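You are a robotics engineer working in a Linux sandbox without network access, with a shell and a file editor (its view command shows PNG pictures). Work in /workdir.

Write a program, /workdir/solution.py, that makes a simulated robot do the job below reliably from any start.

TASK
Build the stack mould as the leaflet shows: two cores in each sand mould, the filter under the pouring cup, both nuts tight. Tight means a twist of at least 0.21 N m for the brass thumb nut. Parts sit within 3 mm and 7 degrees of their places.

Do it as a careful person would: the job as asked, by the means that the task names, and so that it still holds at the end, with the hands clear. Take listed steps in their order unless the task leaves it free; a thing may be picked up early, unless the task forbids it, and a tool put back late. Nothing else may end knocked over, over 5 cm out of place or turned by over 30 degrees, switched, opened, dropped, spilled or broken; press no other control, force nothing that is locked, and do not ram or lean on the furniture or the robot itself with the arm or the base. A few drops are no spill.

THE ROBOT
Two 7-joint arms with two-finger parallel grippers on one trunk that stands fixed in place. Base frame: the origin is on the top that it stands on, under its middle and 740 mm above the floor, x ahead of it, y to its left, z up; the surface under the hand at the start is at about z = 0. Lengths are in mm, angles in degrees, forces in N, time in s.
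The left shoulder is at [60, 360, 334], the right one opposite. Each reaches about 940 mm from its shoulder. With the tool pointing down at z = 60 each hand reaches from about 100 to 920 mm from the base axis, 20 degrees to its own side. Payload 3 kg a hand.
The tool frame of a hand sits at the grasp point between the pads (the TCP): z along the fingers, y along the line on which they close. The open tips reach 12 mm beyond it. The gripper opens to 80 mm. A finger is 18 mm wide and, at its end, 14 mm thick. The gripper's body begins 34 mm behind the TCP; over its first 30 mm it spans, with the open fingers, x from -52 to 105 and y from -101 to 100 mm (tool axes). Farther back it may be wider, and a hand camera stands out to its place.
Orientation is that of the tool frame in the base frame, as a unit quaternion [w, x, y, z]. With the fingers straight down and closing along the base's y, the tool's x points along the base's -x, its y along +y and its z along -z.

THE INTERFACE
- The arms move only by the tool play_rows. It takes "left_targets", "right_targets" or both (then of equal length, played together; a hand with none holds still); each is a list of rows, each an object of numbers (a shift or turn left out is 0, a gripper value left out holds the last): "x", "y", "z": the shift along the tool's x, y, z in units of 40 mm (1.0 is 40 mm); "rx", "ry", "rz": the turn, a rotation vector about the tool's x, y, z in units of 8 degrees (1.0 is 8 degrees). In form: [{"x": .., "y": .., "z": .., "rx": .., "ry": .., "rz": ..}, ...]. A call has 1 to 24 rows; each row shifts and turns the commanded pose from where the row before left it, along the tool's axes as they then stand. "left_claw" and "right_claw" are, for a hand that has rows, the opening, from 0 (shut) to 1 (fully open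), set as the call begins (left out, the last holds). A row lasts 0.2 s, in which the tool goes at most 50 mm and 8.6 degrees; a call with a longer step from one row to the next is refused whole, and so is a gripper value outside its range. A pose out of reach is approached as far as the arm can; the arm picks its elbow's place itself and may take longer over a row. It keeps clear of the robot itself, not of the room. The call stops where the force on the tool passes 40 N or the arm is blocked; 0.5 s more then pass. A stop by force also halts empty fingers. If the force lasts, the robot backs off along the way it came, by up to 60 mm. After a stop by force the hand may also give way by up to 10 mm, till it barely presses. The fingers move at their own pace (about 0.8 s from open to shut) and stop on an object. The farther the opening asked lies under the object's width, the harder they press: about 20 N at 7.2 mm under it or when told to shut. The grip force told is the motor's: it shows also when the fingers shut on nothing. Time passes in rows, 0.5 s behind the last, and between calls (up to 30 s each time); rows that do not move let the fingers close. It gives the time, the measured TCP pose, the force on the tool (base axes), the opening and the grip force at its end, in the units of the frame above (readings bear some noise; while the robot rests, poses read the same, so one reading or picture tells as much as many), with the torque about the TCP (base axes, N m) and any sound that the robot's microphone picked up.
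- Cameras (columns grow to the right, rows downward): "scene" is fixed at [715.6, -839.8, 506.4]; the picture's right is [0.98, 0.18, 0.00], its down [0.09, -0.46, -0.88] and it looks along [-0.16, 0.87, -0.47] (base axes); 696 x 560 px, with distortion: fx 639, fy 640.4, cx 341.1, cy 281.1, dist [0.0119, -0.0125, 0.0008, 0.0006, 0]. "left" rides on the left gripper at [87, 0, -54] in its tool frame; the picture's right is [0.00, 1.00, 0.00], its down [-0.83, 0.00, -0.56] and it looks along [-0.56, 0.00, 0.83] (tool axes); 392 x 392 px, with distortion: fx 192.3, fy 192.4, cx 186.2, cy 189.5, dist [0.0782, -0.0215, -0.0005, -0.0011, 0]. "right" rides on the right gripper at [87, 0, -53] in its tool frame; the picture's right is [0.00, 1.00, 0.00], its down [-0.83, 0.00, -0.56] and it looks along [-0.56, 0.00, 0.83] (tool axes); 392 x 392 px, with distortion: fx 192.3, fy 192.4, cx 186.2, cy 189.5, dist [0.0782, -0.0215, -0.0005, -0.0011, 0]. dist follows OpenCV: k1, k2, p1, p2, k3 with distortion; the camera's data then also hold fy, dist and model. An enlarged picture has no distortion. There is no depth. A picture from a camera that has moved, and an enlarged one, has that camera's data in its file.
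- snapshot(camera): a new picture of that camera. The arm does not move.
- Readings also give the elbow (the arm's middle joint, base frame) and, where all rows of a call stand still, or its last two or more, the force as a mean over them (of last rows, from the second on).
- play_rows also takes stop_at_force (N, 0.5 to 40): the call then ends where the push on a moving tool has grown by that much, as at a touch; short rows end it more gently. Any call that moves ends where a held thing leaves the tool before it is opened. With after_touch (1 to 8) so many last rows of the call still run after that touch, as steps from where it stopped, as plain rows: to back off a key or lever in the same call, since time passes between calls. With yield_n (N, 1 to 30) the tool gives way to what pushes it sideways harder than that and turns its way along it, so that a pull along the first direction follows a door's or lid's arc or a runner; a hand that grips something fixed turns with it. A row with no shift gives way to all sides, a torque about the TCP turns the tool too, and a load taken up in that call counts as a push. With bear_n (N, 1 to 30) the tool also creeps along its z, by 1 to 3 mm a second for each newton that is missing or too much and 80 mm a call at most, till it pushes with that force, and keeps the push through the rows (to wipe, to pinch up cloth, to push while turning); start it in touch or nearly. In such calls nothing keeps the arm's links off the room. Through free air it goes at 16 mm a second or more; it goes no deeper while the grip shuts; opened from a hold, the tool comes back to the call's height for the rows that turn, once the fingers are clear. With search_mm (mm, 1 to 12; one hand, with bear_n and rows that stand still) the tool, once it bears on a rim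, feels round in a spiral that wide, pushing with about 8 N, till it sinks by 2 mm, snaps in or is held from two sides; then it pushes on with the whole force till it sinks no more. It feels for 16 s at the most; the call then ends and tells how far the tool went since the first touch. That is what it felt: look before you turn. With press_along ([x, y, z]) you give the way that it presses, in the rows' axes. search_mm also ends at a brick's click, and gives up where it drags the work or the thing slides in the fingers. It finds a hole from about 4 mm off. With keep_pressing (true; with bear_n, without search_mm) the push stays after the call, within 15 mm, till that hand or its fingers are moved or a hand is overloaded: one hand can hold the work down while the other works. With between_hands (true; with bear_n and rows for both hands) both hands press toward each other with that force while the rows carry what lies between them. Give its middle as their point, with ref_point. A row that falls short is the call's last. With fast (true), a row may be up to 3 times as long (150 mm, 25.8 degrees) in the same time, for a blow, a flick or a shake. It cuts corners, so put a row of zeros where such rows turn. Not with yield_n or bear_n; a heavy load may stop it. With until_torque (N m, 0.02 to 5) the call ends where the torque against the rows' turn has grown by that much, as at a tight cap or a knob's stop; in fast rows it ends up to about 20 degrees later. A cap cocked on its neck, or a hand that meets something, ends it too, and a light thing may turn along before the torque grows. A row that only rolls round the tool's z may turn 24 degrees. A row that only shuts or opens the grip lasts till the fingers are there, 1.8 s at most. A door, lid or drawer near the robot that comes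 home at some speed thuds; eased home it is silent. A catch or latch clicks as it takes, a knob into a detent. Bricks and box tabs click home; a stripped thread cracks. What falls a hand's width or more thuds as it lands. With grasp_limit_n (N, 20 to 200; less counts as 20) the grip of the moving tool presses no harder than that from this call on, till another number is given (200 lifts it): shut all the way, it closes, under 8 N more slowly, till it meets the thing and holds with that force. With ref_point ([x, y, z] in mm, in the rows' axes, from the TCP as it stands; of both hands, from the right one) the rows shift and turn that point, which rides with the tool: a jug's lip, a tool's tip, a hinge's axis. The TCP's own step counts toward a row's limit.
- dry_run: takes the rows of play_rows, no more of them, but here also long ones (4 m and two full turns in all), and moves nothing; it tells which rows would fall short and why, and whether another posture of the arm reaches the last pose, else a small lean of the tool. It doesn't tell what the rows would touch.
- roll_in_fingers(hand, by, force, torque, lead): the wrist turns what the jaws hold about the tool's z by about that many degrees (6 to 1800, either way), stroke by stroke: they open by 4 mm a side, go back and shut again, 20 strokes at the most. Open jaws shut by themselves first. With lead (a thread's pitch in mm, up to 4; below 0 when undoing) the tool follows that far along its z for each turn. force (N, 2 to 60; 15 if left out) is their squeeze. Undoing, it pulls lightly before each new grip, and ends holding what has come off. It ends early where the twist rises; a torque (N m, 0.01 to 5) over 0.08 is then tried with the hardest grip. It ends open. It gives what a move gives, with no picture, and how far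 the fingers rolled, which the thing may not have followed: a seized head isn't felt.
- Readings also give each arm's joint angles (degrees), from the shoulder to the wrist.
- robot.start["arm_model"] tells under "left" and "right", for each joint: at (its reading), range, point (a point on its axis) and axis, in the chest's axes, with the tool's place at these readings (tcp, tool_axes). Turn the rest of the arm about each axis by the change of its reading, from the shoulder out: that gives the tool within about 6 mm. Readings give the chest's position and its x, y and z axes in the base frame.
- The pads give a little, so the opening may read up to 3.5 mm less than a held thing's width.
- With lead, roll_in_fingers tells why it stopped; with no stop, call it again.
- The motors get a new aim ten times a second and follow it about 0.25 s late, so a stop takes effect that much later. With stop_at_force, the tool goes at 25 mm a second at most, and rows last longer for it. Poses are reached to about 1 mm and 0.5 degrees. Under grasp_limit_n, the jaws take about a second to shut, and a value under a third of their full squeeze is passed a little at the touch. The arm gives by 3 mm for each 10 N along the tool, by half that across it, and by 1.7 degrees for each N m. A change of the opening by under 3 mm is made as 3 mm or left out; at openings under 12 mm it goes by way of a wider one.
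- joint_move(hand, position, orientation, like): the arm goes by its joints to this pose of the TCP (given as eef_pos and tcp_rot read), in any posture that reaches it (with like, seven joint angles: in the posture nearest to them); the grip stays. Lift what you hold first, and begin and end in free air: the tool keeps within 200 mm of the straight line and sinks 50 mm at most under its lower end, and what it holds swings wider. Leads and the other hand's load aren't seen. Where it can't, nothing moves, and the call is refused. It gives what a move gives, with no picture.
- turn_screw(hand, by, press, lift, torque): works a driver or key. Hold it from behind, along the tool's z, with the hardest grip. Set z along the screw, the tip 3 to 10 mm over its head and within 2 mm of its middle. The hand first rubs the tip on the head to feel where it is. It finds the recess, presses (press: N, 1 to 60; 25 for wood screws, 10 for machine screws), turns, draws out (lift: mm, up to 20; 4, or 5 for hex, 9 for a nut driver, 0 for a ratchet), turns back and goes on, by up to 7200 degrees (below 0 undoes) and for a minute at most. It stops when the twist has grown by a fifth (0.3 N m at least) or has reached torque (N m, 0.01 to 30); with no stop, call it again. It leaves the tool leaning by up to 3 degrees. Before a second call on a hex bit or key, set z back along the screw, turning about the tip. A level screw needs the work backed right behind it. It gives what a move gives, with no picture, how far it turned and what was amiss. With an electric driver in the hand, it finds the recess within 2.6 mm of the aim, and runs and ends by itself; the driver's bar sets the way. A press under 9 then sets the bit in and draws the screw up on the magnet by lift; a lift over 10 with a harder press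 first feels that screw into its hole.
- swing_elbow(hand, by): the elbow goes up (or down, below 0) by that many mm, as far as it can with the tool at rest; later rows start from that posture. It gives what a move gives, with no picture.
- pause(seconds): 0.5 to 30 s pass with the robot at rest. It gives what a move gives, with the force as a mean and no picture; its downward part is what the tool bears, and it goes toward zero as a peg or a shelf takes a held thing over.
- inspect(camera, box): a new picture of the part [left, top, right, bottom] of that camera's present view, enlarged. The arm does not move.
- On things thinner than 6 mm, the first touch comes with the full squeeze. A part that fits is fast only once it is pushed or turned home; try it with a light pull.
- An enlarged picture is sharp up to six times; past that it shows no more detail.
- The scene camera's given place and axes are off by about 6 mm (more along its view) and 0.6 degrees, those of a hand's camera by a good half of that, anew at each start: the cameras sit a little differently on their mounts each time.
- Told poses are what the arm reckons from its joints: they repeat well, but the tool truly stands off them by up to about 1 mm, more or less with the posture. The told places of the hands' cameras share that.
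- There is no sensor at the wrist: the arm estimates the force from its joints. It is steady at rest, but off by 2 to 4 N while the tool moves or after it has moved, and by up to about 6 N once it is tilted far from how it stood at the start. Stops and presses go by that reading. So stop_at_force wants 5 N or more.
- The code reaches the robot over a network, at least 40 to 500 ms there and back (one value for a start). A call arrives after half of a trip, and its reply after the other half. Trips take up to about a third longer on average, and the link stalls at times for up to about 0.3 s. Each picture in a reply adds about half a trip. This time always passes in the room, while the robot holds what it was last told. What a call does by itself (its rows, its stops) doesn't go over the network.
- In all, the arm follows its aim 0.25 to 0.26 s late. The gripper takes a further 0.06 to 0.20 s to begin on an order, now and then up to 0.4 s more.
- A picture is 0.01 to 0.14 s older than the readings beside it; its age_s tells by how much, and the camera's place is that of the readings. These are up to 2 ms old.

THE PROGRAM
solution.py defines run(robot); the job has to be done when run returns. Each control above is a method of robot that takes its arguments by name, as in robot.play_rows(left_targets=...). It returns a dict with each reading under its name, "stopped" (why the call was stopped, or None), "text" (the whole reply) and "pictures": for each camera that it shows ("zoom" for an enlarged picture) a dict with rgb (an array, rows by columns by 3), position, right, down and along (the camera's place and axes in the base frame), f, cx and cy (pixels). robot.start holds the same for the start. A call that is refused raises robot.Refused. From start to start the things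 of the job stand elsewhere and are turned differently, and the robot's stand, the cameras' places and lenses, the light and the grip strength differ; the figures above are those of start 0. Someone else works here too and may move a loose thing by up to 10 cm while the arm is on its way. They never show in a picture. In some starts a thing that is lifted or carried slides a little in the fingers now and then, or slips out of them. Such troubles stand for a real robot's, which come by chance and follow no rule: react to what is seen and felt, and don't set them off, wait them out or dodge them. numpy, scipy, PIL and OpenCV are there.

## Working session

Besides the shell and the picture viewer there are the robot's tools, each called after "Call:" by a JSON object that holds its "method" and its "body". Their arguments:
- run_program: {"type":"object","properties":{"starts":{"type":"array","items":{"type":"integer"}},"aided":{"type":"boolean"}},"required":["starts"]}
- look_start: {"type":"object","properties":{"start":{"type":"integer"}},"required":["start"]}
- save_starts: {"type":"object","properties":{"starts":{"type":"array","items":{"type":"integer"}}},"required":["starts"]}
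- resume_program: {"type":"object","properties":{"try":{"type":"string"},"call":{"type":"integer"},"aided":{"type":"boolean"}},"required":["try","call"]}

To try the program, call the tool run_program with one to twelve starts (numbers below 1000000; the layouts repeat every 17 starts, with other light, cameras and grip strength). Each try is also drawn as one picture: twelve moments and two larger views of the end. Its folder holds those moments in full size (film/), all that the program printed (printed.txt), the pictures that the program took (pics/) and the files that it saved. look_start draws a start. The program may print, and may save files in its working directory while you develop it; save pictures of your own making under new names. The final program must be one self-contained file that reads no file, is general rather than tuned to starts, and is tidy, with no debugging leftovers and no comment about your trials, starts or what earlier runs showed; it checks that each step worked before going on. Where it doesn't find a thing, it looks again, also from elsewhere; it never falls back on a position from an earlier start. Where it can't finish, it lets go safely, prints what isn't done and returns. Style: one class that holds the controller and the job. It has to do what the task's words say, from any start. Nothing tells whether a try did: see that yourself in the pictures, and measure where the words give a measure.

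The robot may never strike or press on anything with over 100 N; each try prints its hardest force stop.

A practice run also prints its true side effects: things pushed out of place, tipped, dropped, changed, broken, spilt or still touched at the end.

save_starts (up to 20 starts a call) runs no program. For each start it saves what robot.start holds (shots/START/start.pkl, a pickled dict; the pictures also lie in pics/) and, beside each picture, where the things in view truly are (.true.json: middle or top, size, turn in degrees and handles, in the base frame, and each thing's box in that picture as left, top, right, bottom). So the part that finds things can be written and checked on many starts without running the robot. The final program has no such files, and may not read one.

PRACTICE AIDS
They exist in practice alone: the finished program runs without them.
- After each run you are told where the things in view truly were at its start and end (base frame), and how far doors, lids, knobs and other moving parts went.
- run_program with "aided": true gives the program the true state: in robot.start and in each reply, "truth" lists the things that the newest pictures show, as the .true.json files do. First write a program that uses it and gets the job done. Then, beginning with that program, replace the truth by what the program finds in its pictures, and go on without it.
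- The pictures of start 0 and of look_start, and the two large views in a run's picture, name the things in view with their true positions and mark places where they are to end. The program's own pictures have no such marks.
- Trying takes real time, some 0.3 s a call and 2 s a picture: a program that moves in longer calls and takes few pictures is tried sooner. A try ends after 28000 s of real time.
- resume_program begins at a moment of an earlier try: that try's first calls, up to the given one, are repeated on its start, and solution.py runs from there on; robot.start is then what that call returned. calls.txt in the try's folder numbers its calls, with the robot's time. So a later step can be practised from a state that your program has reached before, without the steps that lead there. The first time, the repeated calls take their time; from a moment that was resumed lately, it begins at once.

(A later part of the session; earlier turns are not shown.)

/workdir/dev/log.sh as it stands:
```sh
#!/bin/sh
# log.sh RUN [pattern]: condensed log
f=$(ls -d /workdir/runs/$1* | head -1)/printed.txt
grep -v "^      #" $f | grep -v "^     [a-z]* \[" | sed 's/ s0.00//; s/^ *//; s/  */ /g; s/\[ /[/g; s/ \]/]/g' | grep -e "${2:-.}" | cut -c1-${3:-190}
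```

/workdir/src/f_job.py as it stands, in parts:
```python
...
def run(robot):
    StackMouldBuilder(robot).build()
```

Call:
{"method": "run_program", "body": {"starts": [38,40,41], "aided": true}}

```text
start 38: the program ran to its end; ended at 2041 s after 1064 calls; force stops 6, the hardest at 57 N; side effects: none; picture: runs/030_start38/film.png
truly, at the start (base frame, mm): mould stack base middle [537.0, 88.0, 97.0], turned -150.0 degrees; sand mould middle [434.0, -292.0, 24.0], turned -168.0 degrees; white core middle [607.0, -263.0, 22.0], turned 63.0 degrees; white core middle [641.0, -253.0, 22.0], turned 131.0 degrees; sand mould middle [465.0, -190.0, 24.0], turned -180.0 degrees; white core middle [583.0, -337.0, 12.0], turned 59.0 degrees; white core middle [640.0, -203.0, 22.0], turned -19.0 degrees; sand mould middle [465.0, -102.0, 24.0], turned -180.0 degrees; white core middle [592.0, -111.0, 22.0], turned 61.0 degrees; white core middle [581.0, -156.0, 22.0], turned -125.0 degrees; sand mould middle [465.0, 282.0, 24.0], turned 180.0 degrees; white core middle [694.0, -206.0, 8.0], turned 88.0 degrees; white core middle [637.0, -77.0, 22.0], turned 120.0 degrees; brown cover mould middle [444.0, 371.0, 22.0], turned 5.0 degrees; foam filter middle [595.0, 270.0, 19.0], turned 90.0 degrees; blue clamp plate middle [465.0, 458.0, 24.0], turned 180.0 degrees
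truly, at the end (base frame, mm): mould stack base middle [537.0, 88.0, 97.0], turned -150.0 degrees; sand mould middle [537.0, 88.0, 115.0], turned -150.0 degrees; sand mould middle [536.0, 89.0, 87.0], turned -150.0 degrees; sand mould middle [538.0, 88.0, 31.0], turned -150.0 degrees; sand mould middle [537.0, 88.0, 59.0], turned -150.0 degrees; brown cover mould middle [537.0, 88.0, 141.0], turned 30.0 degrees; foam filter middle [537.0, 87.0, 156.0], turned 89.0 degrees; blue clamp plate middle [536.0, 88.0, 157.0], turned -150.0 degrees; spacer collar middle [602.0, 125.0, 167.0], turned 43.0 degrees; spacer collar middle [472.0, 51.0, 167.0], turned 78.0 degrees; pouring cup middle [625.0, 340.0, 36.0], turned 90.0 degrees; brass thumb nut middle [472.0, 51.0, 180.0], turned 66.0 degrees; brass thumb nut middle [719.0, 555.0, 8.0], turned 89.0 degrees; mould clamp board middle [520.0, 370.0, 10.0], turned 90.0 degrees; folded orange t-shirt middle [235.0, 674.0, 29.0], turned 91.0 degrees; orange work t-shirt middle [579.0, 701.0, 46.0], its own corners (two of the hem, then the upper outer ends) [[469.0, 746.0, 6.0], [505.0, 726.0, 5.0], [483.0, 652.0, 37.0], [474.0, 677.0, 9.0]], the middle of its top edge [650.0, 679.0, 69.0], 14% lying open
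7 -0.18] w79.6 g0.1 q[ 4 14 10 14] sag1  
     base [535.7  88.1  96.8] yaw 29.6 lean 0.0 s0.53
     mould [533.8  89.2  30.6] yaw 30.0 lean 0.0 s0.00
     core [502.9  71.   42.5] yaw 30.3 lean 0.0 s0.00
     core [566.7 107.5  42.6] yaw 30.0 lean 0.0 s0.00
     mould [535.1  88.6  59. ] yaw 29.5 lean 0.0 s0.00
     core [502.6  72.   70.6] yaw 29.9 lean 0.0 s0.00
     core [568.2 107.   70.7] yaw 29.5 lean 0.0 s0.00
     mould [535.1  89.9  86.9] yaw 30.0 lean 0.0 s0.00
     core [504.1  71.6  98.2] yaw 29.9 lean 0.0 s0.00
     core [567.6 108.4  98.9] yaw 30.0 lean 0.0 s0.00
     mould [536.2  88.9 114.7] yaw 30.0 lean 0.0 s0.00
     core [504.6  70.2 126.7] yaw 29.9 lean 0.0 s0.00
     core [568.2 107.6 126.8] yaw 30.0 lean 0.0 s0.00
     cover [535.7  88.  140.9] yaw 29.6 lean 0.0 s0.00
     filter [536.1  87.6 155.8] yaw 29.6 lean 0.0 s0.00
     plate [535.1  88.4 156.5] yaw 29.5 lean 0.0 s0.00
     collar [471.3  51.2 167.2] yaw 29.6 lean 0.0 s0.00
     collar [601.  125.2 167.5] yaw 29.6 lean 0.0 s0.00
     nut [470.2  50.8 180.2] yaw 29.6 lean 0.0 s0.00
     cup [624.5 339.2  36. ] yaw -0.0 lean 0.0 s0.60
     nut [717.9 551.4   7.2] yaw -0.0 lean 0.0 s0.67
  SURVEY missing [] t 2014.5
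STEP 19 nut 75 call 1058 t 2014 real 3316
      #1059 t2030 r n11 [ 399.8 -469.7  330.4] e[-0.2  0.3  0.4] r0.1 F[0. 1. 1.] M[-0.18  0.04 -0.01] w79.6 g0.1 q[-10 -34  -7 -14] sag1  
  PLAN 3.2s nut [717.9 551.4   7.2] yaw -0.0 lean 0.0 s0.67 left final False c2.9 [719.3 549.1  16.1] tw -31 tilt 32 roll 0 -> [480.3 419.8  27.6] tw 7 tilt 24 roll 0
      #1061 t2034 l n18 [719.6 548.5  84.3] e[ 0.3 -0.6  1.8] r0.1 F[ 0. -2.  6.] M[0.07 0.35 0.08] w43.5 g0.4 q[  2  51 -15 -57] sag4  
   confirm v456 True nut [718.5 554.4   7.3] yaw -0.0 lean 0.0 s0.67 moved [0.6 3.  0.1] sup [0.43] 
   !play: stopped in row 4 (left hand): the force on the tool passed its limit at 57 N (the readings are from after the stop); the commanded pose is now the measured one
   !attempt: stopped in row 4 (left hand): the force on the tool passed its limit at 57 N (the readings are from after the stop); the commanded pose is now the measured one
Trying again: stopped in row 4 (left hand): the force on the tool passed its limit at 57 N (the readings are from after the stop); the commanded pose is now the measured one
      #1064 t2041 l n16 [397.9 471.1 326.6] e[-2.1  1.1 -3.4] r0.5 F[ 1. -0. -0.] M[-0.03  0.38  0.04] w40.9 g0.0 q[ -4 -36 -14 -10] sag3  
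Not done: nut, cup
END t 2040.9 real 3382

start 40: the program ran to its end; ended at 2302 s after 1118 calls; force stops 1, the hardest at 54 N; side effects: none; picture: runs/030_start40/film.png
truly, at the start (base frame, mm): mould stack base middle [502.0, 25.0, 97.0], turned 93.0 degrees; sand mould middle [465.0, -328.0, 24.0], turned 180.0 degrees; white core middle [458.0, -402.0, 12.0], turned -91.0 degrees; white core middle [590.0, -242.0, 22.0], turned 106.0 degrees; sand mould middle [465.0, -240.0, 24.0], turned 180.0 degrees; white core middle [530.0, -396.0, 12.0], turned 154.0 degrees; white core middle [636.0, -401.0, 12.0], turned -60.0 degrees; sand mould middle [465.0, -152.0, 24.0], turned 180.0 degrees; white core middle [675.0, -269.0, 22.0], turned -180.0 degrees; white core middle [663.0, -362.0, 22.0], turned -3.0 degrees; sand mould middle [465.0, 232.0, 24.0], turned 180.0 degrees; white core middle [662.0, -88.0, 8.0], turned -1.0 degrees; white core middle [613.0, -121.0, 22.0], turned 42.0 degrees; brown cover mould middle [465.0, 320.0, 22.0], turned 180.0 degrees; foam filter middle [402.0, -7.0, 9.0], turned -31.0 degrees; blue clamp plate middle [465.0, 408.0, 24.0], turned 180.0 degrees
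truly, at the end (base frame, mm): mould stack base middle [502.0, 25.0, 97.0], turned 93.0 degrees; sand mould middle [502.0, 26.0, 115.0], turned -87.0 degrees; sand mould middle [502.0, 26.0, 87.0], turned -87.0 degrees; sand mould middle [503.0, 26.0, 31.0], turned -87.0 degrees; sand mould middle [503.0, 25.0, 59.0], turned 93.0 degrees; white core middle [500.0, 63.0, 127.0], turned 15.0 degrees; brown cover mould middle [503.0, 25.0, 141.0], turned 93.0 degrees; foam filter middle [503.0, 25.0, 156.0], turned -10.0 degrees; blue clamp plate middle [503.0, 26.0, 157.0], turned 93.0 degrees; spacer collar middle [507.0, -50.0, 167.0], turned 101.0 degrees; spacer collar middle [498.0, 100.0, 167.0], turned 92.0 degrees; pouring cup middle [503.0, 26.0, 179.0], turned 84.0 degrees; brass thumb nut middle [506.0, -50.0, 180.0], turned 83.0 degrees; brass thumb nut middle [498.0, 100.0, 180.0], turned 63.0 degrees; folded orange t-shirt middle [235.0, 624.0, 29.0], turned 91.0 degrees; orange work t-shirt middle [566.0, 651.0, 50.0], its own corners (two of the hem, then the upper outer ends) [[467.0, 694.0, 6.0], [500.0, 676.0, 5.0], [470.0, 611.0, 34.0], [470.0, 626.0, 8.0]], the middle of its top edge [625.0, 630.0, 82.0], 13% lying open
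 0.3] r0.2 F[ 0. -0. -1.] M[ 0.16 -0.09  0.02] w55.0 g17.2 q[ -2  14  40 -23] sag4  
   ledge 10 r0 True h3.3
      #1079 t2228 l n4 [503.7  25.4 203.4] e[0.5 0.  2.1] r0.0 F[-1. -1. -0.] M[ 0.15 -0.14  0.05] w55.0 g16.8 q[ -2  14  40 -23] sag4 stopped in row 4 (left hand): TOUCH 
   insert True
      #1080 t2230 l n1 [503.7  25.4 203.4] e[0. 0. 0.] r0.0 F[-1. -1. -1.] M[ 0.15 -0.14  0.06] w70.2 g0.0 q[ -2  14  40 -23] sag4  
      #1081 t2231 l n4 [503.1  25.3 238.1] e[-0.6 -0.1 -0.3] r0.4 F[-1.  1. -1.] M[-0.03 -0.19 -0.16] w70.2 g0.0 q[ -3  10  41 -25] sag3  
   seated v406 True cup [503.4  25.9 179.5] yaw -86.3 lean 0.0 s0.00 off [ 0.7  0.4 -0.3] sup [0.58] 
      #1083 t2236 l n14 [398.8 470.  330.9] e[-1.2  0.   0.9] r0.4 F[-1.  0. -0.] M[ 0.06 -0.23 -0.1 ] w70.2 g0.0 q[-31 -35  12 -24] sag2  
The stack mould is built.
      #1084 t2240 l n17 [507.1 -49.1 228.6] e[0.6 0.5 0.2] r0.2 F[-2. -0.  0.] M[-0.03 -0.32 -0.05] w42.1 g0.3 q[  2  22  43 -13] sag9  
      #1085 t2244 l n14 [506.2 -49.5 188.2] e[-0.3  0.1 -0.2] r0.2 F[-1.  0. -1.] M[-0.11 -0.28  0.06] w42.1 g0.1 q[  4  26  41 -10] sag12  
TWIST [(-67.4, 0.11), (-68.0, 0.39), (-69.0, 0.37), (-69.8, 0.24), (-70.9, 0.32), (-72.0, 0.22), (-73.0, 0.55), (-74.2, 0.24), (-74.6, 0.31), (-75.7, 0.36), (-76.7, 0.37), (-77.7, 0.32)] 29.1 None
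      #1099 t2267 l n3 [506.5 -49.  188.2] e[ 0.   0.  -0.1] r0.6 F[-1.  1. -1.] M[-0.08 -0.33 -0.01] w41.7 g0.2 q[  2  26  42 -20] sag13  
      #1100 t2268 l n2 [506.1 -49.1 228.1] e[-0.4 -0.1 -0.1] r0.7 F[-1. -1.  0.] M[ 0.18 -0.28 -0.11] w41.7 g0.0 q[  1  22  45 -23] sag11  
      #1101 t2271 l n9 [498.3  98.7 228.6] e[ 0.6 -0.8  0. ] r0.4 F[-2. -1.  0.] M[ 0.2  -0.25 -0.01] w41.7 g0.1 q[-12   2  42 -24] sag1  
      #1102 t2275 l n14 [497.7  99.5 188.6] e[0. 0. 0.] r0.4 F[-0. -0. -0.] M[ 0.15 -0.08  0.07] w41.7 g0.0 q[-10   8  41 -20] sag1  
TWIST [(-55.9, 0.01), (-56.3, 0.45), (-57.3, 0.38), (-58.4, 0.29), (-59.2, 0.42), (-60.3, 0.24), (-61.4, 0.42), (-62.5, 0.29), (-63.2, 0.44), (-64.3, 0.33), (-65.5, 0.26), (-66.4, 0.38)] 28.8 None
      #1116 t2297 l n3 [497.8  99.9 188.6] e[ 0.   0.  -0.1] r0.6 F[-1. -0.  0.] M[ 0.14 -0.11  0.03] w42.1 g0.1 q[-12   8  42 -31] sag2  
      #1117 t2298 l n2 [497.8  99.2 228.4] e[ 0.  -0.7 -0.2] r0.0 F[-2. -1. -1.] M[ 0.16 -0.22 -0.09] w42.1 g0.1 q[-12   2  43 -35] sag0  
      #1118 t2302 l n13 [401.1 470.1 330. ] e[1.1 0.1 0. ] r0.2 F[-0. -2. -1.] M[ 0.3  -0.26  0.  ] w42.1 g0.0 q[-38 -36  18 -28] sag7  
END t 2302.1 real 3953

start 41: the program ran to its end; ended at 1793 s after 1207 calls; force stops 0; side effects: none; picture: runs/030_start41/film.png
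truly, at the start (base frame, mm): mould stack base middle [453.0, 66.0, 97.0], turned -12.0 degrees; sand mould middle [465.0, -278.0, 24.0], turned -180.0 degrees; white core middle [604.0, -223.0, 22.0], turned 91.0 degrees; white core middle [589.0, -268.0, 22.0], turned 29.0 degrees; sand mould middle [465.0, -190.0, 24.0], turned -180.0 degrees; white core middle [613.0, -321.0, 22.0], turned -120.0 degrees; white core middle [574.0, -337.0, 12.0], turned 48.0 degrees; sand mould middle [465.0, -102.0, 24.0], turned -180.0 degrees; white core middle [609.0, -169.0, 22.0], turned -155.0 degrees; white core middle [644.0, -110.0, 22.0], turned 94.0 degrees; sand mould middle [465.0, 282.0, 24.0], turned 180.0 degrees; white core middle [653.0, -71.0, 22.0], turned 113.0 degrees; white core middle [689.0, -115.0, 12.0], turned -147.0 degrees; brown cover mould middle [465.0, 370.0, 22.0], turned 180.0 degrees; foam filter middle [595.0, 270.0, 19.0], turned 90.0 degrees; blue clamp plate middle [465.0, 458.0, 24.0], turned 180.0 degrees
truly, at the end (base frame, mm): mould stack base middle [453.0, 65.0, 97.0], turned -12.0 degrees; sand mould middle [453.0, 64.0, 87.0], turned 167.0 degrees; white core middle [417.0, 72.0, 99.0], turned 29.0 degrees; sand mould middle [454.0, 64.0, 59.0], turned 168.0 degrees; white core middle [489.0, 57.0, 99.0], turned -114.0 degrees; white core middle [574.0, -337.0, 12.0], turned 48.0 degrees; sand mould middle [453.0, 64.0, 31.0], turned 167.0 degrees; sand mould middle [465.0, 293.0, 24.0], turned 180.0 degrees; white core middle [689.0, -115.0, 12.0], turned -147.0 degrees; brown cover mould middle [465.0, 370.0, 22.0], turned 180.0 degrees; foam filter middle [595.0, 270.0, 19.0], turned 90.0 degrees; blue clamp plate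 middle [465.0, 458.0, 24.0], turned 180.0 degrees; spacer collar middle [592.0, 415.0, 16.0], turned 90.0 degrees; spacer collar middle [585.0, 491.0, 16.0], turned 48.0 degrees; pouring cup middle [625.0, 340.0, 36.0], turned 90.0 degrees; brass thumb nut middle [648.0, 415.0, 18.0], turned 90.0 degrees
1. -0.  2.] M[-0.09  0.24  0.22] w79.8 g0.1 q[ -4  24   4 -33] sag0  
   study v529 True nut [649.7 416.2  18.9] yaw 0.2 lean 4.5 s0.57 -> nut [648.4 415.6  18.3] yaw 6.3 lean 1.2 s0.76 
      #1197 t1773 l n11 [399.9 470.2 329.7] e[-0.1  0.2 -0.3] r0.4 F[-0.  0.  1.] M[-0.03  0.08  0.01] w79.8 g0.0 q[-15 -34  -3 -16] sag0  
      #1201 t1777 r n15 [ 666.1 -133.7   86.8] e[0.9 0.5 0.6] r0.2 F[-2.  2. -1.] M[-0.16 -0.28  0.07] w79.8 g0.1 q[27 38 -8 26] sag2  
      #1203 t1781 r n16 [ 741.6 -111.4   87. ] e[0.2 0.3 0.8] r0.3 F[-0.  1.  1.] M[-0.26 -0.23  0.05] w79.8 g0.1 q[ 14  50  10 -76] sag4  
      #1205 t1787 r n22 [739.3 -75.6  86.4] e[-0.1  0.4  0.2] r0.2 F[0. 1. 0.] M[-0.11 -0.14  0.02] w79.8 g0.0 q[ 31  53 -13  66] sag4  
   study v532 True core [ 690.8 -115.6   13.4] yaw -0.0 lean 12.2 s0.48 -> core [ 689.  -114.7   11.9] yaw -0.2 lean 0.5 s0.56 | true [689.0, -115.0, 12.0] -147.0 0
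     base [453.4  65.1  97.6] yaw 167.6 lean 0.0 s0.60
     mould [456.8  65.6  30.5] yaw -12.2 lean 0.0 s0.71
     core [420.5  74.   43.5] yaw -12.3 lean 0.0 s0.00
     core [493.1  56.9  42.2] yaw -12.2 lean 0.0 s0.00
     mould [454.6  63.8  58.7] yaw -12.4 lean 0.0 s0.00
     core [418.6  71.5  71.8] yaw -12.6 lean 0.0 s0.00
     core [490.7  55.6  70.7] yaw -12.4 lean 0.0 s0.00
     mould [454.1  65.4  87.1] yaw -12.5 lean 0.0 s0.00
     core [417.3  73.1  99.3] yaw -12.4 lean 0.0 s0.00
     core [490.5  56.7  98.6] yaw -12.5 lean 0.0 s0.00
     plate [466.2 458.9  24.2] yaw -0.1 lean 0.8 s0.81
     mould [465.7 294.   25.3] yaw -0.2 lean 1.5 s0.72
     cover [466.5 370.7  22.4] yaw -0.2 lean 1.2 s0.68
     core [ 576.2 -336.7   12. ] yaw 0.0 lean 0.0 s0.58
     filter [596.2 271.2  19.2] yaw 0.0 lean 0.0 s0.64
     core [ 689.  -114.7   11.9] yaw -0.2 lean 0.5 s0.56
     cup [626.8 340.9  36.1] yaw -0.0 lean 0.0 s0.59
     nut [618.1 470.9  18.3] yaw 8.1 lean 1.2 s0.75
     nut [648.4 415.6  18.3] yaw 6.3 lean 1.2 s0.76
     collar [586.6 492.3  16. ] yaw -0.0 lean 0.0 s0.63
     collar [593.6 416.   16. ] yaw -0.0 lean 0.0 s0.73
  SURVEY missing [] t 1786.6
STEP 10 mould 0 call 1206 t 1787 real 2670
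  PLAN 0.2s None
   !attempt: no mould is found that can be gripped
Trying again: no mould is found that can be gripped
      #1207 t1793 r n17 [ 399.5 -470.9  328.1] e[-0.5 -0.9 -1.9] r0.3 F[-0.  2. -0.] M[-0.2  -0.06  0.04] w79.8 g0.0 q[ 13 -39 -29  -1] sag17  
Not done: mould, core, core, cover, filter, plate, collar, collar, nut, nut, cup
END t 1793.2 real 2676
```

```bash
cd /workdir; for r in $(ls runs | tail -3); do echo == $r; dev/log.sh $r "STEP\|Trying\|!\|False\|END\|TWIST\|Not done\|built\|Error" 170; done
```

```text
== 030_start38
STEP 1 mould 0 call 97 t 198 real 276
STEP 2 core -37 call 124 t 251 real 363
STEP 3 core 37 call 144 t 284 real 416
STEP 4 mould 0 call 166 t 328 real 487
!insert: the mould has turned too far in the fingers
!attempt: the mould has turned too far in the fingers
Trying again: the mould has turned too far in the fingers
STEP 4 mould 0 call 249 t 486 real 722
!play: the mould is not in the fingers
!insert: the mould is not in the fingers
!attempt: the mould is not in the fingers
Trying again: the mould is not in the fingers
STEP 4 mould 0 call 334 t 630 real 933
STEP 5 core -37 call 364 t 686 real 1023
STEP 6 core 37 call 385 t 723 real 1082
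!play: the core is not in the fingers
!insert: the core is not in the fingers
!attempt: the core is not in the fingers
Trying again: the core is not in the fingers
STEP 6 core 37 call 455 t 866 real 1256
STEP 7 mould 0 call 476 t 904 real 1300
STEP 8 core -37 call 506 t 959 real 1367
STEP 9 core 37 call 526 t 992 real 1410
STEP 10 mould 0 call 547 t 1026 real 1451
STEP 11 core -37 call 576 t 1077 real 1516
STEP 12 core 37 call 596 t 1110 real 1561
PLAN 6.5s core [693.5 -206.5 8.9] yaw 86.1 lean 89.9 s0.58 right final False c6.2 [699.6 -206.6 19.1] tw 118 tilt -26 roll 3 -> [644.9 -222.5 31.7] tw -88 tilt 50 roll 0
STEP 12 core 37 call 612 t 1149 real 1613
STEP 13 cover 0 call 632 t 1183 real 1652
STEP 14 filter 0 call 663 t 1237 real 1731
STEP 15 plate 0 call 683 t 1269 real 1772
ledge 14.5 r0 False h18.6
STEP 16 collar -75 call 716 t 1326 real 1866
ledge 6.5 r0 False h9.8
STEP 17 collar 75 call 745 t 1378 real 1946
STEP 18 nut -75 call 768 t 1416 real 1990
STEP 19 nut 75 call 794 t 1604 real 2439
PLAN 2.1s nut [637.5 511.7 13.4] yaw -2.7 lean 49.9 s0.71 left final False c7.1 [637.2 512.4 24.8] tw -62 tilt 26 roll 3 -> [520.3 459.9 31.3] tw -27 tilt 48 roll -0
!play: the nut is not in the fingers
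!attempt: the nut is not in the fingers
Trying again: the nut is not in the fingers
STEP 19 nut 75 call 835 t 1653 real 2533
PLAN 4.8s nut [718.1 551.8 7.3] yaw -0.0 lean 0.0 s0.77 left final False c2.9 [719.4 549.5 16.1] tw -31 tilt 32 roll -0 -> [480.3 419.8 27.5] tw 7 tilt 24 roll 0
!play: stopped in row 3 (left hand): the force on the tool passed its limit at 51 N (the readings are from after the stop); the commanded pose is now the measured one
!attempt: stopped in row 3 (left hand): the force on the tool passed its limit at 51 N (the readings are from after the stop); the commanded pose is now the measured one
Trying again: stopped in row 3 (left hand): the force on the tool passed its limit at 51 N (the readings are from after the stop); the commanded pose is now the measured 
STEP 19 nut 75 call 871 t 1709 real 2666
PLAN 4.6s nut [717.8 551.6 7.2] yaw 0.0 lean 0.0 s0.71 left final False c2.9 [719.1 549.3 16.1] tw -31 tilt 32 roll 0 -> [480.3 419.8 27.6] tw 7 tilt 24 roll 0
!play: stopped in row 4 (left hand): the force on the tool passed its limit at 57 N (the readings are from after the stop); the commanded pose is now the measured one
!attempt: stopped in row 4 (left hand): the force on the tool passed its limit at 57 N (the readings are from after the stop); the commanded pose is now the measured one
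Trying again: stopped in row 4 (left hand): the force on the tool passed its limit at 57 N (the readings are from after the stop); the commanded pose is now the measured 
STEP 19 nut 75 call 907 t 1767 real 2809
PLAN 5.8s nut [717.7 552. 7.3] yaw -0.0 lean 0.0 s0.66 left final False c2.9 [719. 549.7 16.1] tw -31 tilt 32 roll 0 -> [480.3 419.8 27.6] tw 7 tilt 24 roll 0
!play: stopped in row 3 (left hand): the force on the tool passed its limit at 51 N (the readings are from after the stop); the commanded pose is now the measured one
!attempt: stopped in row 3 (left hand): the force on the tool passed its limit at 51 N (the readings are from after the stop); the commanded pose is now the measured one
Trying again: stopped in row 3 (left hand): the force on the tool passed its limit at 51 N (the readings are from after the stop); the commanded pose is now the measured 
STEP 19 nut 75 call 953 t 1853 real 2972
!attempt: no nut is found that can be gripped
Trying again: no nut is found that can be gripped
STEP 19 nut 75 call 984 t 1885 real 3025
PLAN 3.3s nut [718. 552.1 7.2] yaw -0.0 lean 0.0 s0.68 left final False c2.9 [719.3 549.8 16.1] tw -31 tilt 32 roll 0 -> [480.3 419.8 27.6] tw 7 tilt 24 roll 0
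!play: stopped in row 3 (left hand): the force on the tool passed its limit at 48 N (the readings are from after the stop); the commanded pose is now the measured one
!attempt: stopped in row 3 (left hand): the force on the tool passed its limit at 48 N (the readings are from after the stop); the commanded pose is now the measured one
Trying again: stopped in row 3 (left hand): the force on the tool passed its limit at 48 N (the readings are from after the stop); the commanded pose is now the measured 
STEP 19 nut 75 call 1021 t 1943 real 3172
PLAN 4.3s nut [717.7 551.5 7.3] yaw 0.0 lean 0.0 s0.76 left final False c2.9 [719.1 549.2 16.1] tw -31 tilt 32 roll -0 -> [480.3 419.8 27.5] tw 7 tilt 24 roll 0
!play: stopped in row 3 (left hand): the force on the tool passed its limit at 53 N (the readings are from after the stop); the commanded pose is now the measured one
!attempt: stopped in row 3 (left hand): the force on the tool passed its limit at 53 N (the readings are from after the stop); the commanded pose is now the measured one
Trying again: stopped in row 3 (left hand): the force on the tool passed its limit at 53 N (the readings are from after the stop); the commanded pose is now the measured 
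STEP 19 nut 75 call 1058 t 2014 real 3316
PLAN 3.2s nut [717.9 551.4 7.2] yaw -0.0 lean 0.0 s0.67 left final False c2.9 [719.3 549.1 16.1] tw -31 tilt 32 roll 0 -> [480.3 419.8 27.6] tw 7 tilt 24 roll 0
!play: stopped in row 4 (left hand): the force on the tool passed its limit at 57 N (the readings are from after the stop); the commanded pose is now the measured one
!attempt: stopped in row 4 (left hand): the force on the tool passed its limit at 57 N (the readings are from after the stop); the commanded pose is now the measured one
Trying again: stopped in row 4 (left hand): the force on the tool passed its limit at 57 N (the readings are from after the stop); the commanded pose is now the measured 
Not done: nut, cup
END t 2040.9 real 3382
== 030_start40
!play: stopped in row 24 (right hand): the force on the tool passed its limit at 54 N (the readings are from after the stop); the commanded pose is now the measured one
!study: stopped in row 24 (right hand): the force on the tool passed its limit at 54 N (the readings are from after the stop); the commanded pose is now the measured one
!survey: stopped in row 24 (right hand): the force on the tool passed its limit at 54 N (the readings are from after the stop); the commanded pose is now the measured one
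Trying again: stopped in row 24 (right hand): the force on the tool passed its limit at 54 N (the readings are from after the stop); the commanded pose is now the measure
STEP 1 mould 0 call 126 t 245 real 377
STEP 2 core -37 call 153 t 302 real 477
STEP 3 core 37 call 173 t 338 real 538
STEP 4 mould 0 call 193 t 373 real 597
ledge 122.5 r0 False h125.8
ledge 10.0 r0 False h12.2
ledge 10.0 r1 False h13.8
ledge 10.0 r1.5 False h11.3
ledge 10.0 r2 False h13.4
insert False
!insert: the mould has turned too far in the fingers
!attempt: the mould has turned too far in the fingers
Trying again: the mould has turned too far in the fingers
STEP 4 mould 0 call 294 t 561 real 963
ledge 149 r0 False h152.5
ledge 122.5 r0 False h125.7
STEP 5 core -37 call 336 t 645 real 1130
confirm v136 False core [673.8 -268.6 22.] yaw 0.0 lean 0.0 s0.56 moved [0. 0. 0.] sup [0.67 0.06] | true [607.0, -204.0, 22.0] 176.0 0
study v139 False core [673.8 -268.6 22.] yaw 0.0 lean 0.0 s0.56 -> collar [672.3 -271.3 22.6] yaw -68.8 lean 86.2 s0.10 
!attempt: the core is not where it was
Trying again: the core is not where it was
study v163 False collar [30.2 -64.3 19.9] yaw -7.3 lean 80.0 s0.56 -> collar [30.2 -64.3 19.9] yaw -7.3 lean 80.0 s0.56 
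study v163 False collar [34.3 -86.4 20.1] yaw -5.2 lean 97.4 s0.52 -> collar [34.3 -86.4 20.1] yaw -5.2 lean 97.4 s0.52 
STEP 5 core -37 call 423 t 755 real 1268
confirm v168 False core [606.7 -204.4 22.] yaw 0.0 lean 0.0 s0.65 moved [0. 0. 0.] sup [0.7 0.65] | true [607.0, -204.0, 22.0] 176.0 0
study v171 False core [606.7 -204.4 22.] yaw 0.0 lean 0.0 s0.65 -> core [606.8 -204.3 22.] yaw -0.0 lean 0.0 s0.40 | true [607.0, -204.0, 22.0] 176.0 0
!attempt: the core is not where it was
Trying again: the core is not where it was
STEP 5 core -37 call 479 t 864 real 1393
confirm v200 False core [606.4 -204.6 22.] yaw 0.0 lean 0.0 s0.69 moved [0. 0. 0.] sup [0.72 0.66] | true [607.0, -204.0, 22.0] 176.0 0
study v203 False core [606.4 -204.6 22.] yaw 0.0 lean 0.0 s0.69 -> core [606.8 -204.4 21.9] yaw -0.0 lean 0.0 s0.39 | true [607.0, -204.0, 22.0] 176.0 0
!attempt: the core is not where it was
Trying again: the core is not where it was
STEP 5 core -37 call 554 t 1007 real 1549
confirm v238 False core [606.1 -204.6 22.] yaw 0.0 lean 0.0 s0.58 moved [0. 0. 0.] sup [0.67 0.63] | true [607.0, -204.0, 22.0] 176.0 0
study v241 False core [606.1 -204.6 22.] yaw 0.0 lean 0.0 s0.58 -> core [606.6 -204.4 22.] yaw -0.0 lean 0.0 s0.34 | true [607.0, -204.0, 22.0] 176.0 0
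!attempt: the core is not where it was
Trying again: the core is not where it was
study v265 False collar [48.2 -94.4 19.9] yaw -2.9 lean 96.7 s0.51 -> collar [48.2 -94.4 19.9] yaw -2.9 lean 96.7 s0.51 
STEP 5 core -37 call 612 t 1112 real 1679
STEP 6 core 37 call 633 t 1155 real 1730
STEP 7 mould 0 call 653 t 1191 real 1774
ledge 94.5 r0 False h98.4
STEP 8 core -37 call 688 t 1254 real 1869
STEP 9 core 37 call 708 t 1289 real 1913
STEP 10 mould 0 call 728 t 1325 real 1957
STEP 11 core -37 call 757 t 1375 real 2020
STEP 12 core 37 call 777 t 1408 real 2057
PLAN 4.8s core [661.2 -87.7 8.3] yaw 179.0 lean 89.8 s0.68 right final False c6.0 [661.4 -80.1 16.8] tw 19 tilt 46 roll 2 -> [639.9 -303.5 32.6] tw 39 tilt -30 roll -0
STEP 12 core 37 call 793 t 1443 real 2099
STEP 13 cover 0 call 813 t 1474 real 2144
ledge 38.5 r0 False h42.4
STEP 14 filter 0 call 849 t 1540 real 2268
STEP 15 plate 0 call 870 t 1577 real 2313
STEP 16 collar -75 call 898 t 1625 real 2398
!play: the collar is not in the fingers
!insert: the collar is not in the fingers
!attempt: the collar is not in the fingers
Trying again: the collar is not in the fingers
STEP 16 collar -75 call 962 t 1727 real 2520
STEP 17 collar 75 call 985 t 1770 real 2586
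STEP 18 nut -75 call 1008 t 1810 real 2648
STEP 19 nut 75 call 1034 t 2000 real 3121
STEP 20 cup 0 call 1061 t 2197 real 3641
The stack mould is built.
TWIST [(-67.4, 0.11), (-68.0, 0.39), (-69.0, 0.37), (-69.8, 0.24), (-70.9, 0.32), (-72.0, 0.22), (-73.0, 0.55), (-74.2, 0.24), (-74.6, 0.31), (-75.7, 0.36), (-76.7, 0.37)
TWIST [(-55.9, 0.01), (-56.3, 0.45), (-57.3, 0.38), (-58.4, 0.29), (-59.2, 0.42), (-60.3, 0.24), (-61.4, 0.42), (-62.5, 0.29), (-63.2, 0.44), (-64.3, 0.33), (-65.5, 0.26)
END t 2302.1 real 3953
== 030_start41
study v34 False nut [649.1 475.2 20.3] yaw 10.1 lean 1.7 s0.57 -> nut [625. 472. 19.2] yaw -53.8 lean 84.8 s0.30 
STEP 1 mould 0 call 95 t 148 real 221
ledge 150.5 r0 False h154.9
!play: the mould is not in the fingers
!insert: the mould is not in the fingers
!attempt: the mould is not in the fingers
Trying again: the mould is not in the fingers
STEP 1 mould 0 call 190 t 306 real 497
STEP 2 core -37 call 201 t 324 real 522
STEP 3 core 37 call 222 t 357 real 573
ledge 6 r0 False h9.2
ledge 6 r1 False h8.7
STEP 4 mould 0 call 253 t 405 real 658
!play: the mould is not in the fingers
!insert: the mould is not in the fingers
!attempt: the mould is not in the fingers
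Trying again: the mould is not in the fingers
study v134 False core [690.6 -115.2 12.6] yaw -2.3 lean 9.8 s0.47 -> core [687.6 -113.4 12.5] yaw 1.7 lean 15.1 s0.44 | true [689.0, -115.0, 12.0] -147.0 0
STEP 4 mould 0 call 318 t 495 real 806
ledge 122.5 r0 False h126.3
ledge 10.0 r0 False h46.3
ledge 10.0 r1 False h45.2
ledge 10.0 r1.5 False h45.6
ledge 10.0 r2 False h42.3
insert False
!insert: the mould has turned too far in the fingers
!attempt: the mould has turned too far in the fingers
Trying again: the mould has turned too far in the fingers
study v181 False core [690. -114.6 18.3] yaw 6.2 lean 38.7 s0.48 -> core [687.6 -113.6 12.4] yaw 1.4 lean 13.8 s0.46 | true [689.0, -115.0, 12.0] -147.0 0
STEP 4 mould 0 call 433 t 663 real 1115
ledge 149 r0 False h153.0
ledge 122.5 r0 False h125.6
ledge 122.5 r1 False h125.4
ledge 122.5 r1.5 False h124.6
ledge 122.5 r2 False h125.8
insert False
!insert: the mould has turned too far in the fingers
!attempt: the mould has turned too far in the fingers
Trying again: the mould has turned too far in the fingers
study v230 False core [690.6 -114. 22.] yaw 0.0 lean 0.0 s0.46 -> core [689. -113.6 12.1] yaw -0.9 lean 7.6 s0.47 | true [689.0, -115.0, 12.0] -147.0 0
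STEP 4 mould 0 call 560 t 862 real 1389
ledge 122.5 r0 False h126.9
ledge 10.0 r0 False h38.9
ledge 10.0 r1 False h12.2
ledge 10.0 r1.5 False h13.4
STEP 5 core -37 call 611 t 942 real 1518
STEP 6 core 37 call 631 t 972 real 1558
!play: the core is not in the fingers
!insert: the core is not in the fingers
!attempt: the core is not in the fingers
Trying again: the core is not in the fingers
study v280 False core [690.9 -115.3 12.7] yaw -0.4 lean 8.9 s0.48 -> core [688.9 -113.5 12.4] yaw 3.7 lean 10.6 s0.44 | true [689.0, -115.0, 12.0] -147.0 0
STEP 6 core 37 call 691 t 1056 real 1664
ledge 6 r0 False h9.3
ledge 6 r1 False h9.8
STEP 7 mould 0 call 723 t 1106 real 1734
ledge 94.5 r0 False h98.0
STEP 8 core -37 call 759 t 1158 real 1809
STEP 9 core 37 call 779 t 1185 real 1847
ledge 6 r0 False h10.0
ledge 6 r1 False h9.8
ledge 6 r1.5 False h9.1
STEP 10 mould 0 call 817 t 1244 real 1937
!attempt: no mould is found that can be gripped
Trying again: no mould is found that can be gripped
STEP 10 mould 0 call 887 t 1338 real 2044
!attempt: no mould is found that can be gripped
Trying again: no mould is found that can be gripped
STEP 10 mould 0 call 946 t 1420 real 2143
!attempt: no mould is found that can be gripped
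Trying again: no mould is found that can be gripped
STEP 10 mould 0 call 987 t 1484 real 2228
!attempt: no mould is found that can be gripped
Trying again: no mould is found that can be gripped
STEP 10 mould 0 call 1037 t 1552 real 2314
!attempt: no mould is found that can be gripped
Trying again: no mould is found that can be gripped
study v463 False collar [434.9 661.9 19.6] yaw -81.0 lean 88.6 s0.55 -> filter [431.3 672.2 15.9] yaw 58.2 lean 83.7 s0.22 | true [595.0, 270.0, 19.0] 90.0 0
study v469 False core [690.6 -116.4 12.4] yaw 0.4 lean 15.3 s0.44 -> core [688.8 -113.5 12.] yaw 3.4 lean 9.4 s0.46 | true [689.0, -115.0, 12.0] -147.0 0
STEP 10 mould 0 call 1097 t 1631 real 2473
!attempt: no mould is found that can be gripped
Trying again: no mould is found that can be gripped
STEP 10 mould 0 call 1147 t 1704 real 2567
!attempt: no mould is found that can be gripped
Trying again: no mould is found that can be gripped
STEP 10 mould 0 call 1206 t 1787 real 2670
!attempt: no mould is found that can be gripped
Trying again: no mould is found that can be gripped
Not done: mould, core, core, cover, filter, plate, collar, collar, nut, nut, cup
END t 1793.2 real 2676
```

```bash
cd /workdir
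cat > dev/seg.sh <<'EOF'
#!/bin/sh
# seg.sh RUN FROMCALL TOCALL [width]: log between two calls
f=$(ls -d /workdir/runs/$1* | head -1)/printed.txt
awk -v a=$2 -v b=$3 '/^ *#[0-9]+ /{n=substr($1,2)+0} n>=a&&n<=b' $f | grep -v "^     [a-z]* \[" | sed 's/ s0.00//; s/^ *//; s/  */ /g; s/\[ /[/g; s/ \]/]/g; s/ q\[[^]]*\] sag[-0-9]*//; s/stopped in row \([0-9]*\) ([a-z]* hand):/r\1/; s/ M\[[^]]*\]//; s/\. / /g; s/\.\]/]/g' | cut -c1-${4:-175}
EOF
chmod +x dev/seg.sh; dev/seg.sh 030_start38 166 192; echo ....;  dev/seg.sh 030_start38 256 275
```

```text
#169 t336 l n26 [531.4 83 274] e[0.7 -0.1 0] r0.4 F[-0 0 -1] w67.6 g0.1 
holder v62 base [536 87.8 96.7] yaw 29.4 lean 0.0 s0.53 moved [-1.12 -0.35 -0.19] sup [0.82] | true [537.0, 88.0, 97.0] -150.0 0
#171 t338 l n4 [532 82.9 224.3] e[0.6 -0.1 0.3] r0.0 F[-1 -0 1] w67.6 g0.1 
holder v63 base [536 87.7 96.7] yaw 29.4 lean 0.0 s0.53 moved [0.01 -0.08 0.01] sup [0.82 0.77] | true [537.0, 88.0, 97.0] -150.0 0
#173 t342 l n8 [455.4 281 112.9] e[-0.5 0.1 0.3] r0.2 F[0 -1 1] w67.6 g0.0 
confirm v64 True mould [464.6 281.4 23.3] yaw -0.3 lean 0.3 s0.78 moved [0.6 -0.3 -2.1] sup [0.79] | true [465.0, 282.0, 24.0] 180.0 0
#175 t344 l n5 [456.7 280.9 65.5] e[0.2 0.6 0] r0.2 F[-1 -1 1] w67.6 g0.0 
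confirm v65 True mould [464.4 281.2 23.7] yaw -0.3 lean 0.3 s0.78 moved [-0.2 -0.2 0.3] sup [0.75 0.68] | true [465.0, 282.0, 24.0] 180.0 0
#177 t346 l n3 [456.6 280 54.3] e[0.2 -0.1 0.3] r0.2 F[-2 0 0] w67.6 g0.0 
#178 t349 l n7 [456.8 279.9 35.6] e[0.4 -0.2 -0.6] r0.2 F[-1 2 1] w67.6 g0.0 
#179 t351 l n1 [456.7 280.1 35.7] e[-0.1 0.2 0.1] r0.2 F[-0 2 1] w58.0 g32.9 
#180 t352 l n3 [456.5 280 52] e[-0.2 -0.1 0.3] r0.2 F[1 0 -4] w58.0 g33.2 
#181 t356 l n13 [529.6 82.9 241.6] e[-0.3 -0.1 -0.1] r0.2 F[-1 1 -3] w56.8 g29.6 
held v66 turn 3.5 shift [-0.02 -0.14 1.53] sup [0.76] mould [535.7 87.4 227.8] yaw 29.1 lean 3.7 | true [536.0, 88.0, 228.0] -151.0 4
!insert: the mould has turned too far in the fingers
!attempt: the mould has turned too far in the fingers
Trying again: the mould has turned too far in the fingers
#183 t360 l n12 [457.3 281 67.2] e[0.6 0.1 -0.1] r0.3 F[0 -0 -4] w56.8 g29.3 
held v67 turn 0.3 shift [-0.01 0.03 0.06] sup [0.76] mould [464.9 281.1 53.5] yaw -0.4 lean 0.2 | true [465.0, 282.0, 54.0] 180.0 0
#185 t362 l n5 [456.8 280.8 41.7] e[0.1 -0.1 -0.6] r0.2 F[-1 0 -4] w56.8 g29.2 
#186 t364 l n4 [456.6 281 37.6] e[-0.1 0.1 1.8] r0.3 F[-2 -0 -4] w56.8 g29.3 r4 TOUCH 
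#187 t366 l n1 [456.7 280.9 37.6] e[0.1 -0.1 0] r0.0 F[-2 -1 0] w67.8 g0.0 
#188 t367 l n4 [456.8 280.8 72.6] e[0.1 -0.1 0] r0.0 F[-0 0 -1] w67.8 g0.1 
#189 t369 l n1 [456.9 280.7 72.6] e[0.1 -0.1 0] r0.0 F[-0 0 -1] w67.8 g0.0 
#190 t370 l n3 [456.8 280.3 133.1] e[-0.1 -0.4 0.5] r0.0 F[0 0 2] w67.8 g0.0 
#191 t373 l n10 [442.2 370.6 440.6] e[2.6 -0.4 0.2] r0.4 F[-2 -1 0] w79.8 g0.1 
....
#257 t501 l n5 [456.7 279.9 64.9] e[0.1 -0.3 -0.5] r0.3 F[0 1 1] w67.8 g0.0 
confirm v104 True mould [464.5 281.3 23.5] yaw -0.3 lean 0.1 s0.97 moved [-0.2 -0 0.4] sup [0.78 0.74] | true [465.0, 282.0, 24.0] 180.0 0
#259 t503 l n3 [456.9 279.9 53.6] e[0.4 -0.3 -0.3] r0.3 F[-2 -1 2] w67.8 g0.0 
#260 t505 l n6 [456.2 279.8 36.1] e[-0.3 -0.4 0.1] r0.2 F[1 -1 1] w67.8 g0.1 
#261 t507 l n1 [455.7 279.9 36.1] e[-0.5 0.1 0] r0.4 F[-3 -0 1] w57.8 g32.9 
#262 t508 l n3 [455.5 279.8 52.5] e[-0.2 -0.1 0.4] r0.1 F[0 -0 -4] w57.8 g32.8 
!play: the mould is not in the fingers
!insert: the mould is not in the fingers
!attempt: the mould is not in the fingers
Trying again: the mould is not in the fingers
#264 t512 l n1 [487 196.5 192.1] e[0 0 -0.1] r0.0 F[-2 -2 -0] w68.4 g0.1 
#265 t514 l n3 [486.7 196.7 252.3] e[-0.3 0.2 0.2] r0.1 F[-2 2 0] w68.4 g0.0 
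#266 t516 l n7 [483.5 270.7 440.7] e[-0.4 0 0.3] r0.2 F[-1 -1 0] w80.0 g0.0 
#273 t523 l n7 [694.4 230.9 440.1] e[0.5 0.2 -0.3] r0.1 F[-0 -1 -1] w80.0 g0.1 
```

```bash
cd /workdir; grep -n "#26[234] " runs/030_start38/printed.txt | cut -c1-300; sed -n 260,266p runs/030_start38/calls.txt; dev/seg.sh 030_start38 318 364 | grep -v "^#" ; awk '/STEP 4 mould 0 call 249/{f=1} f&&/^     mould/{print} /STEP 4 mould 0 call 334/{exit}' runs/030_start38/printed.txt; echo; dev/seg.sh 030_start38 386 402;  awk '/STEP 6 core 37 call 385/{f=1} f&&/^     core/{print} /call 455/{exit}' runs/030_start38/printed.txt
```

```text
224:      #262 t508 l n3 [455.5 279.8  52.5] e[-0.2 -0.1  0.4] r0.1 F[ 0. -0. -4.] M[-0.08  0.24  0.08] w57.8 g32.8 q[ 33  16 -20  29] sag1  
229:      #264 t512 l n1 [487.  196.5 192.1] e[ 0.   0.  -0.1] r0.0 F[-2. -2. -0.] M[ 0.05 -0.05 -0.05] w68.4 g0.1 q[ 39   0 -16  43] sag0  
260 505.3 s play_rows
261 507.0 s play_rows
262 508.5 s play_rows
263 510.7 s play_rows
264 512.5 s play_rows
265 514.0 s play_rows
266 516.3 s play_rows
swing_elbow 26 t 613.9 [696.7, -175.7, 55.9] elbow [370.0, -367.0, 435.1] q [-6 58 17 76 25 74 48] None None None 
study v137 True core [578.2 -156.1 21.9] yaw 0.0 lean 0.0 s0.53 -> core [581 -156.2 21.9] yaw -0.0 lean 0.0 s0.52 | true [581.0, -156.0, 22.0] -125.0 0
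study v140 True core [690.8 -204.1 12.2] yaw 27.9 lean 66.8 s0.45 -> core [693.5 -206.5 8.7] yaw 85.6 lean 89.7 s0.59 | true [694.0, -206.0, 8.0] 88.0 90
SURVEY missing [] t 629.5
STEP 4 mould 0 call 334 t 630 real 933
PLAN 0.3s mould [477.3 245.7 24.9] yaw 5.1 lean 0.9 s0.72 left final True c3.5 [469.2 243.9 37.3] tw 66 tilt -1 roll 9 -> [529 83.2 71.1] tw 105 tilt 0 roll 10
holder v141 base [535.8 87.6 96.4] yaw 29.4 lean 0.0 s0.52 moved [0.47 -0.59 -0.2] sup [0.82] | true [537.0, 88.0, 97.0] -150.0 0
holder v142 base [535.9 87.6 96.6] yaw 29.4 lean 0.0 s0.52 moved [0.09 -0.03 0.23] sup [0.78 0.77] | true [537.0, 88.0, 97.0] -150.0 0
confirm v143 True mould [477.4 245.1 23.8] yaw 5.1 lean 0.1 s0.72 moved [0.1 -0.7 -1.1] sup [0.81] | true [478.0, 246.0, 24.0] -175.0 0
confirm v144 True mould [477.5 244.9 23.8] yaw 5.1 lean 0.2 s0.72 moved [0.2 -0.2 -0] sup [0.75 0.73] | true [478.0, 246.0, 24.0] -175.0 0
held v145 turn 0.4 shift [-0.23 -0.21 -0.3] sup [0.76] mould [535.9 88.1 230.1] yaw 29.7 lean 0.5 | true [536.0, 89.0, 230.0] -150.0 0
held v146 turn 0.0 shift [-0 -0.02 -0.01] sup [0.75] mould [536.1 87.3 200.6] yaw 29.7 lean 0.0 | true [536.0, 88.0, 201.0] -150.0 0
ledge 149 r0 True h142.0
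held v147 turn 0.0 shift [-0 -0.01 -0.01] sup [0.75] mould [536.2 87.3 174.7] yaw 29.3 lean 0.3 | true [537.0, 88.0, 175.0] -150.0 0
ledge 122.5 r0 True h116.1
held v148 turn 0.0 shift [0.04 0.15 0.02] sup [0.61] mould [535.8 88 61.3] yaw 29.4 lean 0.4 | true [536.0, 89.0, 62.0] -150.0 0
ledge 10.0 r0 True h2.9
insert True
seated v149 True mould [535.8 87.7 58.9] yaw 29.4 lean 0.0 off [-0.1 0.1 0.3] sup [0.72] | true [537.0, 88.0, 59.0] -150.0 0
STEP 5 core -37 call 364 t 686 real 1023
     mould [535.3  87.8  30.6] yaw 29.8 lean 0.0 s0.00
     mould [ 463.8 -189.3   23.8] yaw -0.0 lean 0.6 s0.79
     mould [ 432.9 -291.6   23.5] yaw 11.8 lean 0.9 s0.77
     mould [477.3 245.7  24.9] yaw 5.1 lean 0.9 s0.72

#387 t730 r n17 [638.9 -200.7 100.4] e[0.7 1 -0.4] r0.3 F[-1 0 -0] w27.7 g0.0 
confirm v155 True core [639.7 -203.2 22] yaw 0.0 lean 0.0 s0.61 moved [0.7 -0.5 -0] sup [0.67] | true [640.0, -203.0, 22.0] -19.0 0
#389 t733 r n4 [638.6 -202.1 55.5] e[-0.3 0.2 -0.3] r0.2 F[-1 0 0] w27.7 g0.1 
confirm v156 True core [639.7 -203 22] yaw 0.0 lean 0.0 s0.61 moved [0 0.1 -0] sup [0.67 0.68] | true [640.0, -203.0, 22.0] -19.0 0
#391 t735 r n2 [638.7 -202.4 49.1] e[-0.2 -0.3 -0.1] r0.3 F[-2 1 1] w27.7 g0.0 
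#392 t736 r n4 [638.9 -202.4 39.5] e[0 -0.3 0.2] r0.3 F[-2 2 2] w27.7 g0.1 
#393 t738 r n1 [638.9 -202.4 39.5] e[0 0 0] r0.0 F[-2 2 2] w14.8 g16.9 
#394 t740 r n3 [639.1 -202 55.4] e[0.2 0.4 -0.1] r0.0 F[-1 1 0] w14.8 g19.5 
!play: the core is not in the fingers
!insert: the core is not in the fingers
!attempt: the core is not in the fingers
Trying again: the core is not in the fingers
#396 t743 r n1 [599 -27.4 176.9] e[0 -0.2 -0.3] r0.0 F[-0 1 2] w27.9 g0.0 
#397 t745 r n3 [598.7 -27.7 237.1] e[-0.3 -0.3 0.2] r0.1 F[0 1 -0] w27.9 g0.1 
#398 t750 r n21 [294.7 -182.3 440.8] e[-0 0.6 0.6] r0.3 F[-2 1 1] w79.4 g0.1 
     core [503.4  70.3  42.5] yaw 30.1 lean 0.0 s0.00
     core [567.2 106.7  42.6] yaw 29.9 lean 0.0 s0.00
     core [503.   71.3  70.6] yaw 29.7 lean 0.0 s0.00
     core [ 581.  -331.3   22. ] yaw 0.0 lean 0.0 s0.60
     core [ 605.7 -262.9   22. ] yaw -0.0 lean 0.0 s0.68
     core [609.1 -74.4  22. ] yaw 0.0 lean 0.0 s0.59
     core [ 639.7 -252.6   22. ] yaw -0.0 lean 0.0 s0.67
     core [ 693.5 -206.5    8.9] yaw 86.1 lean 89.9 s0.58
```

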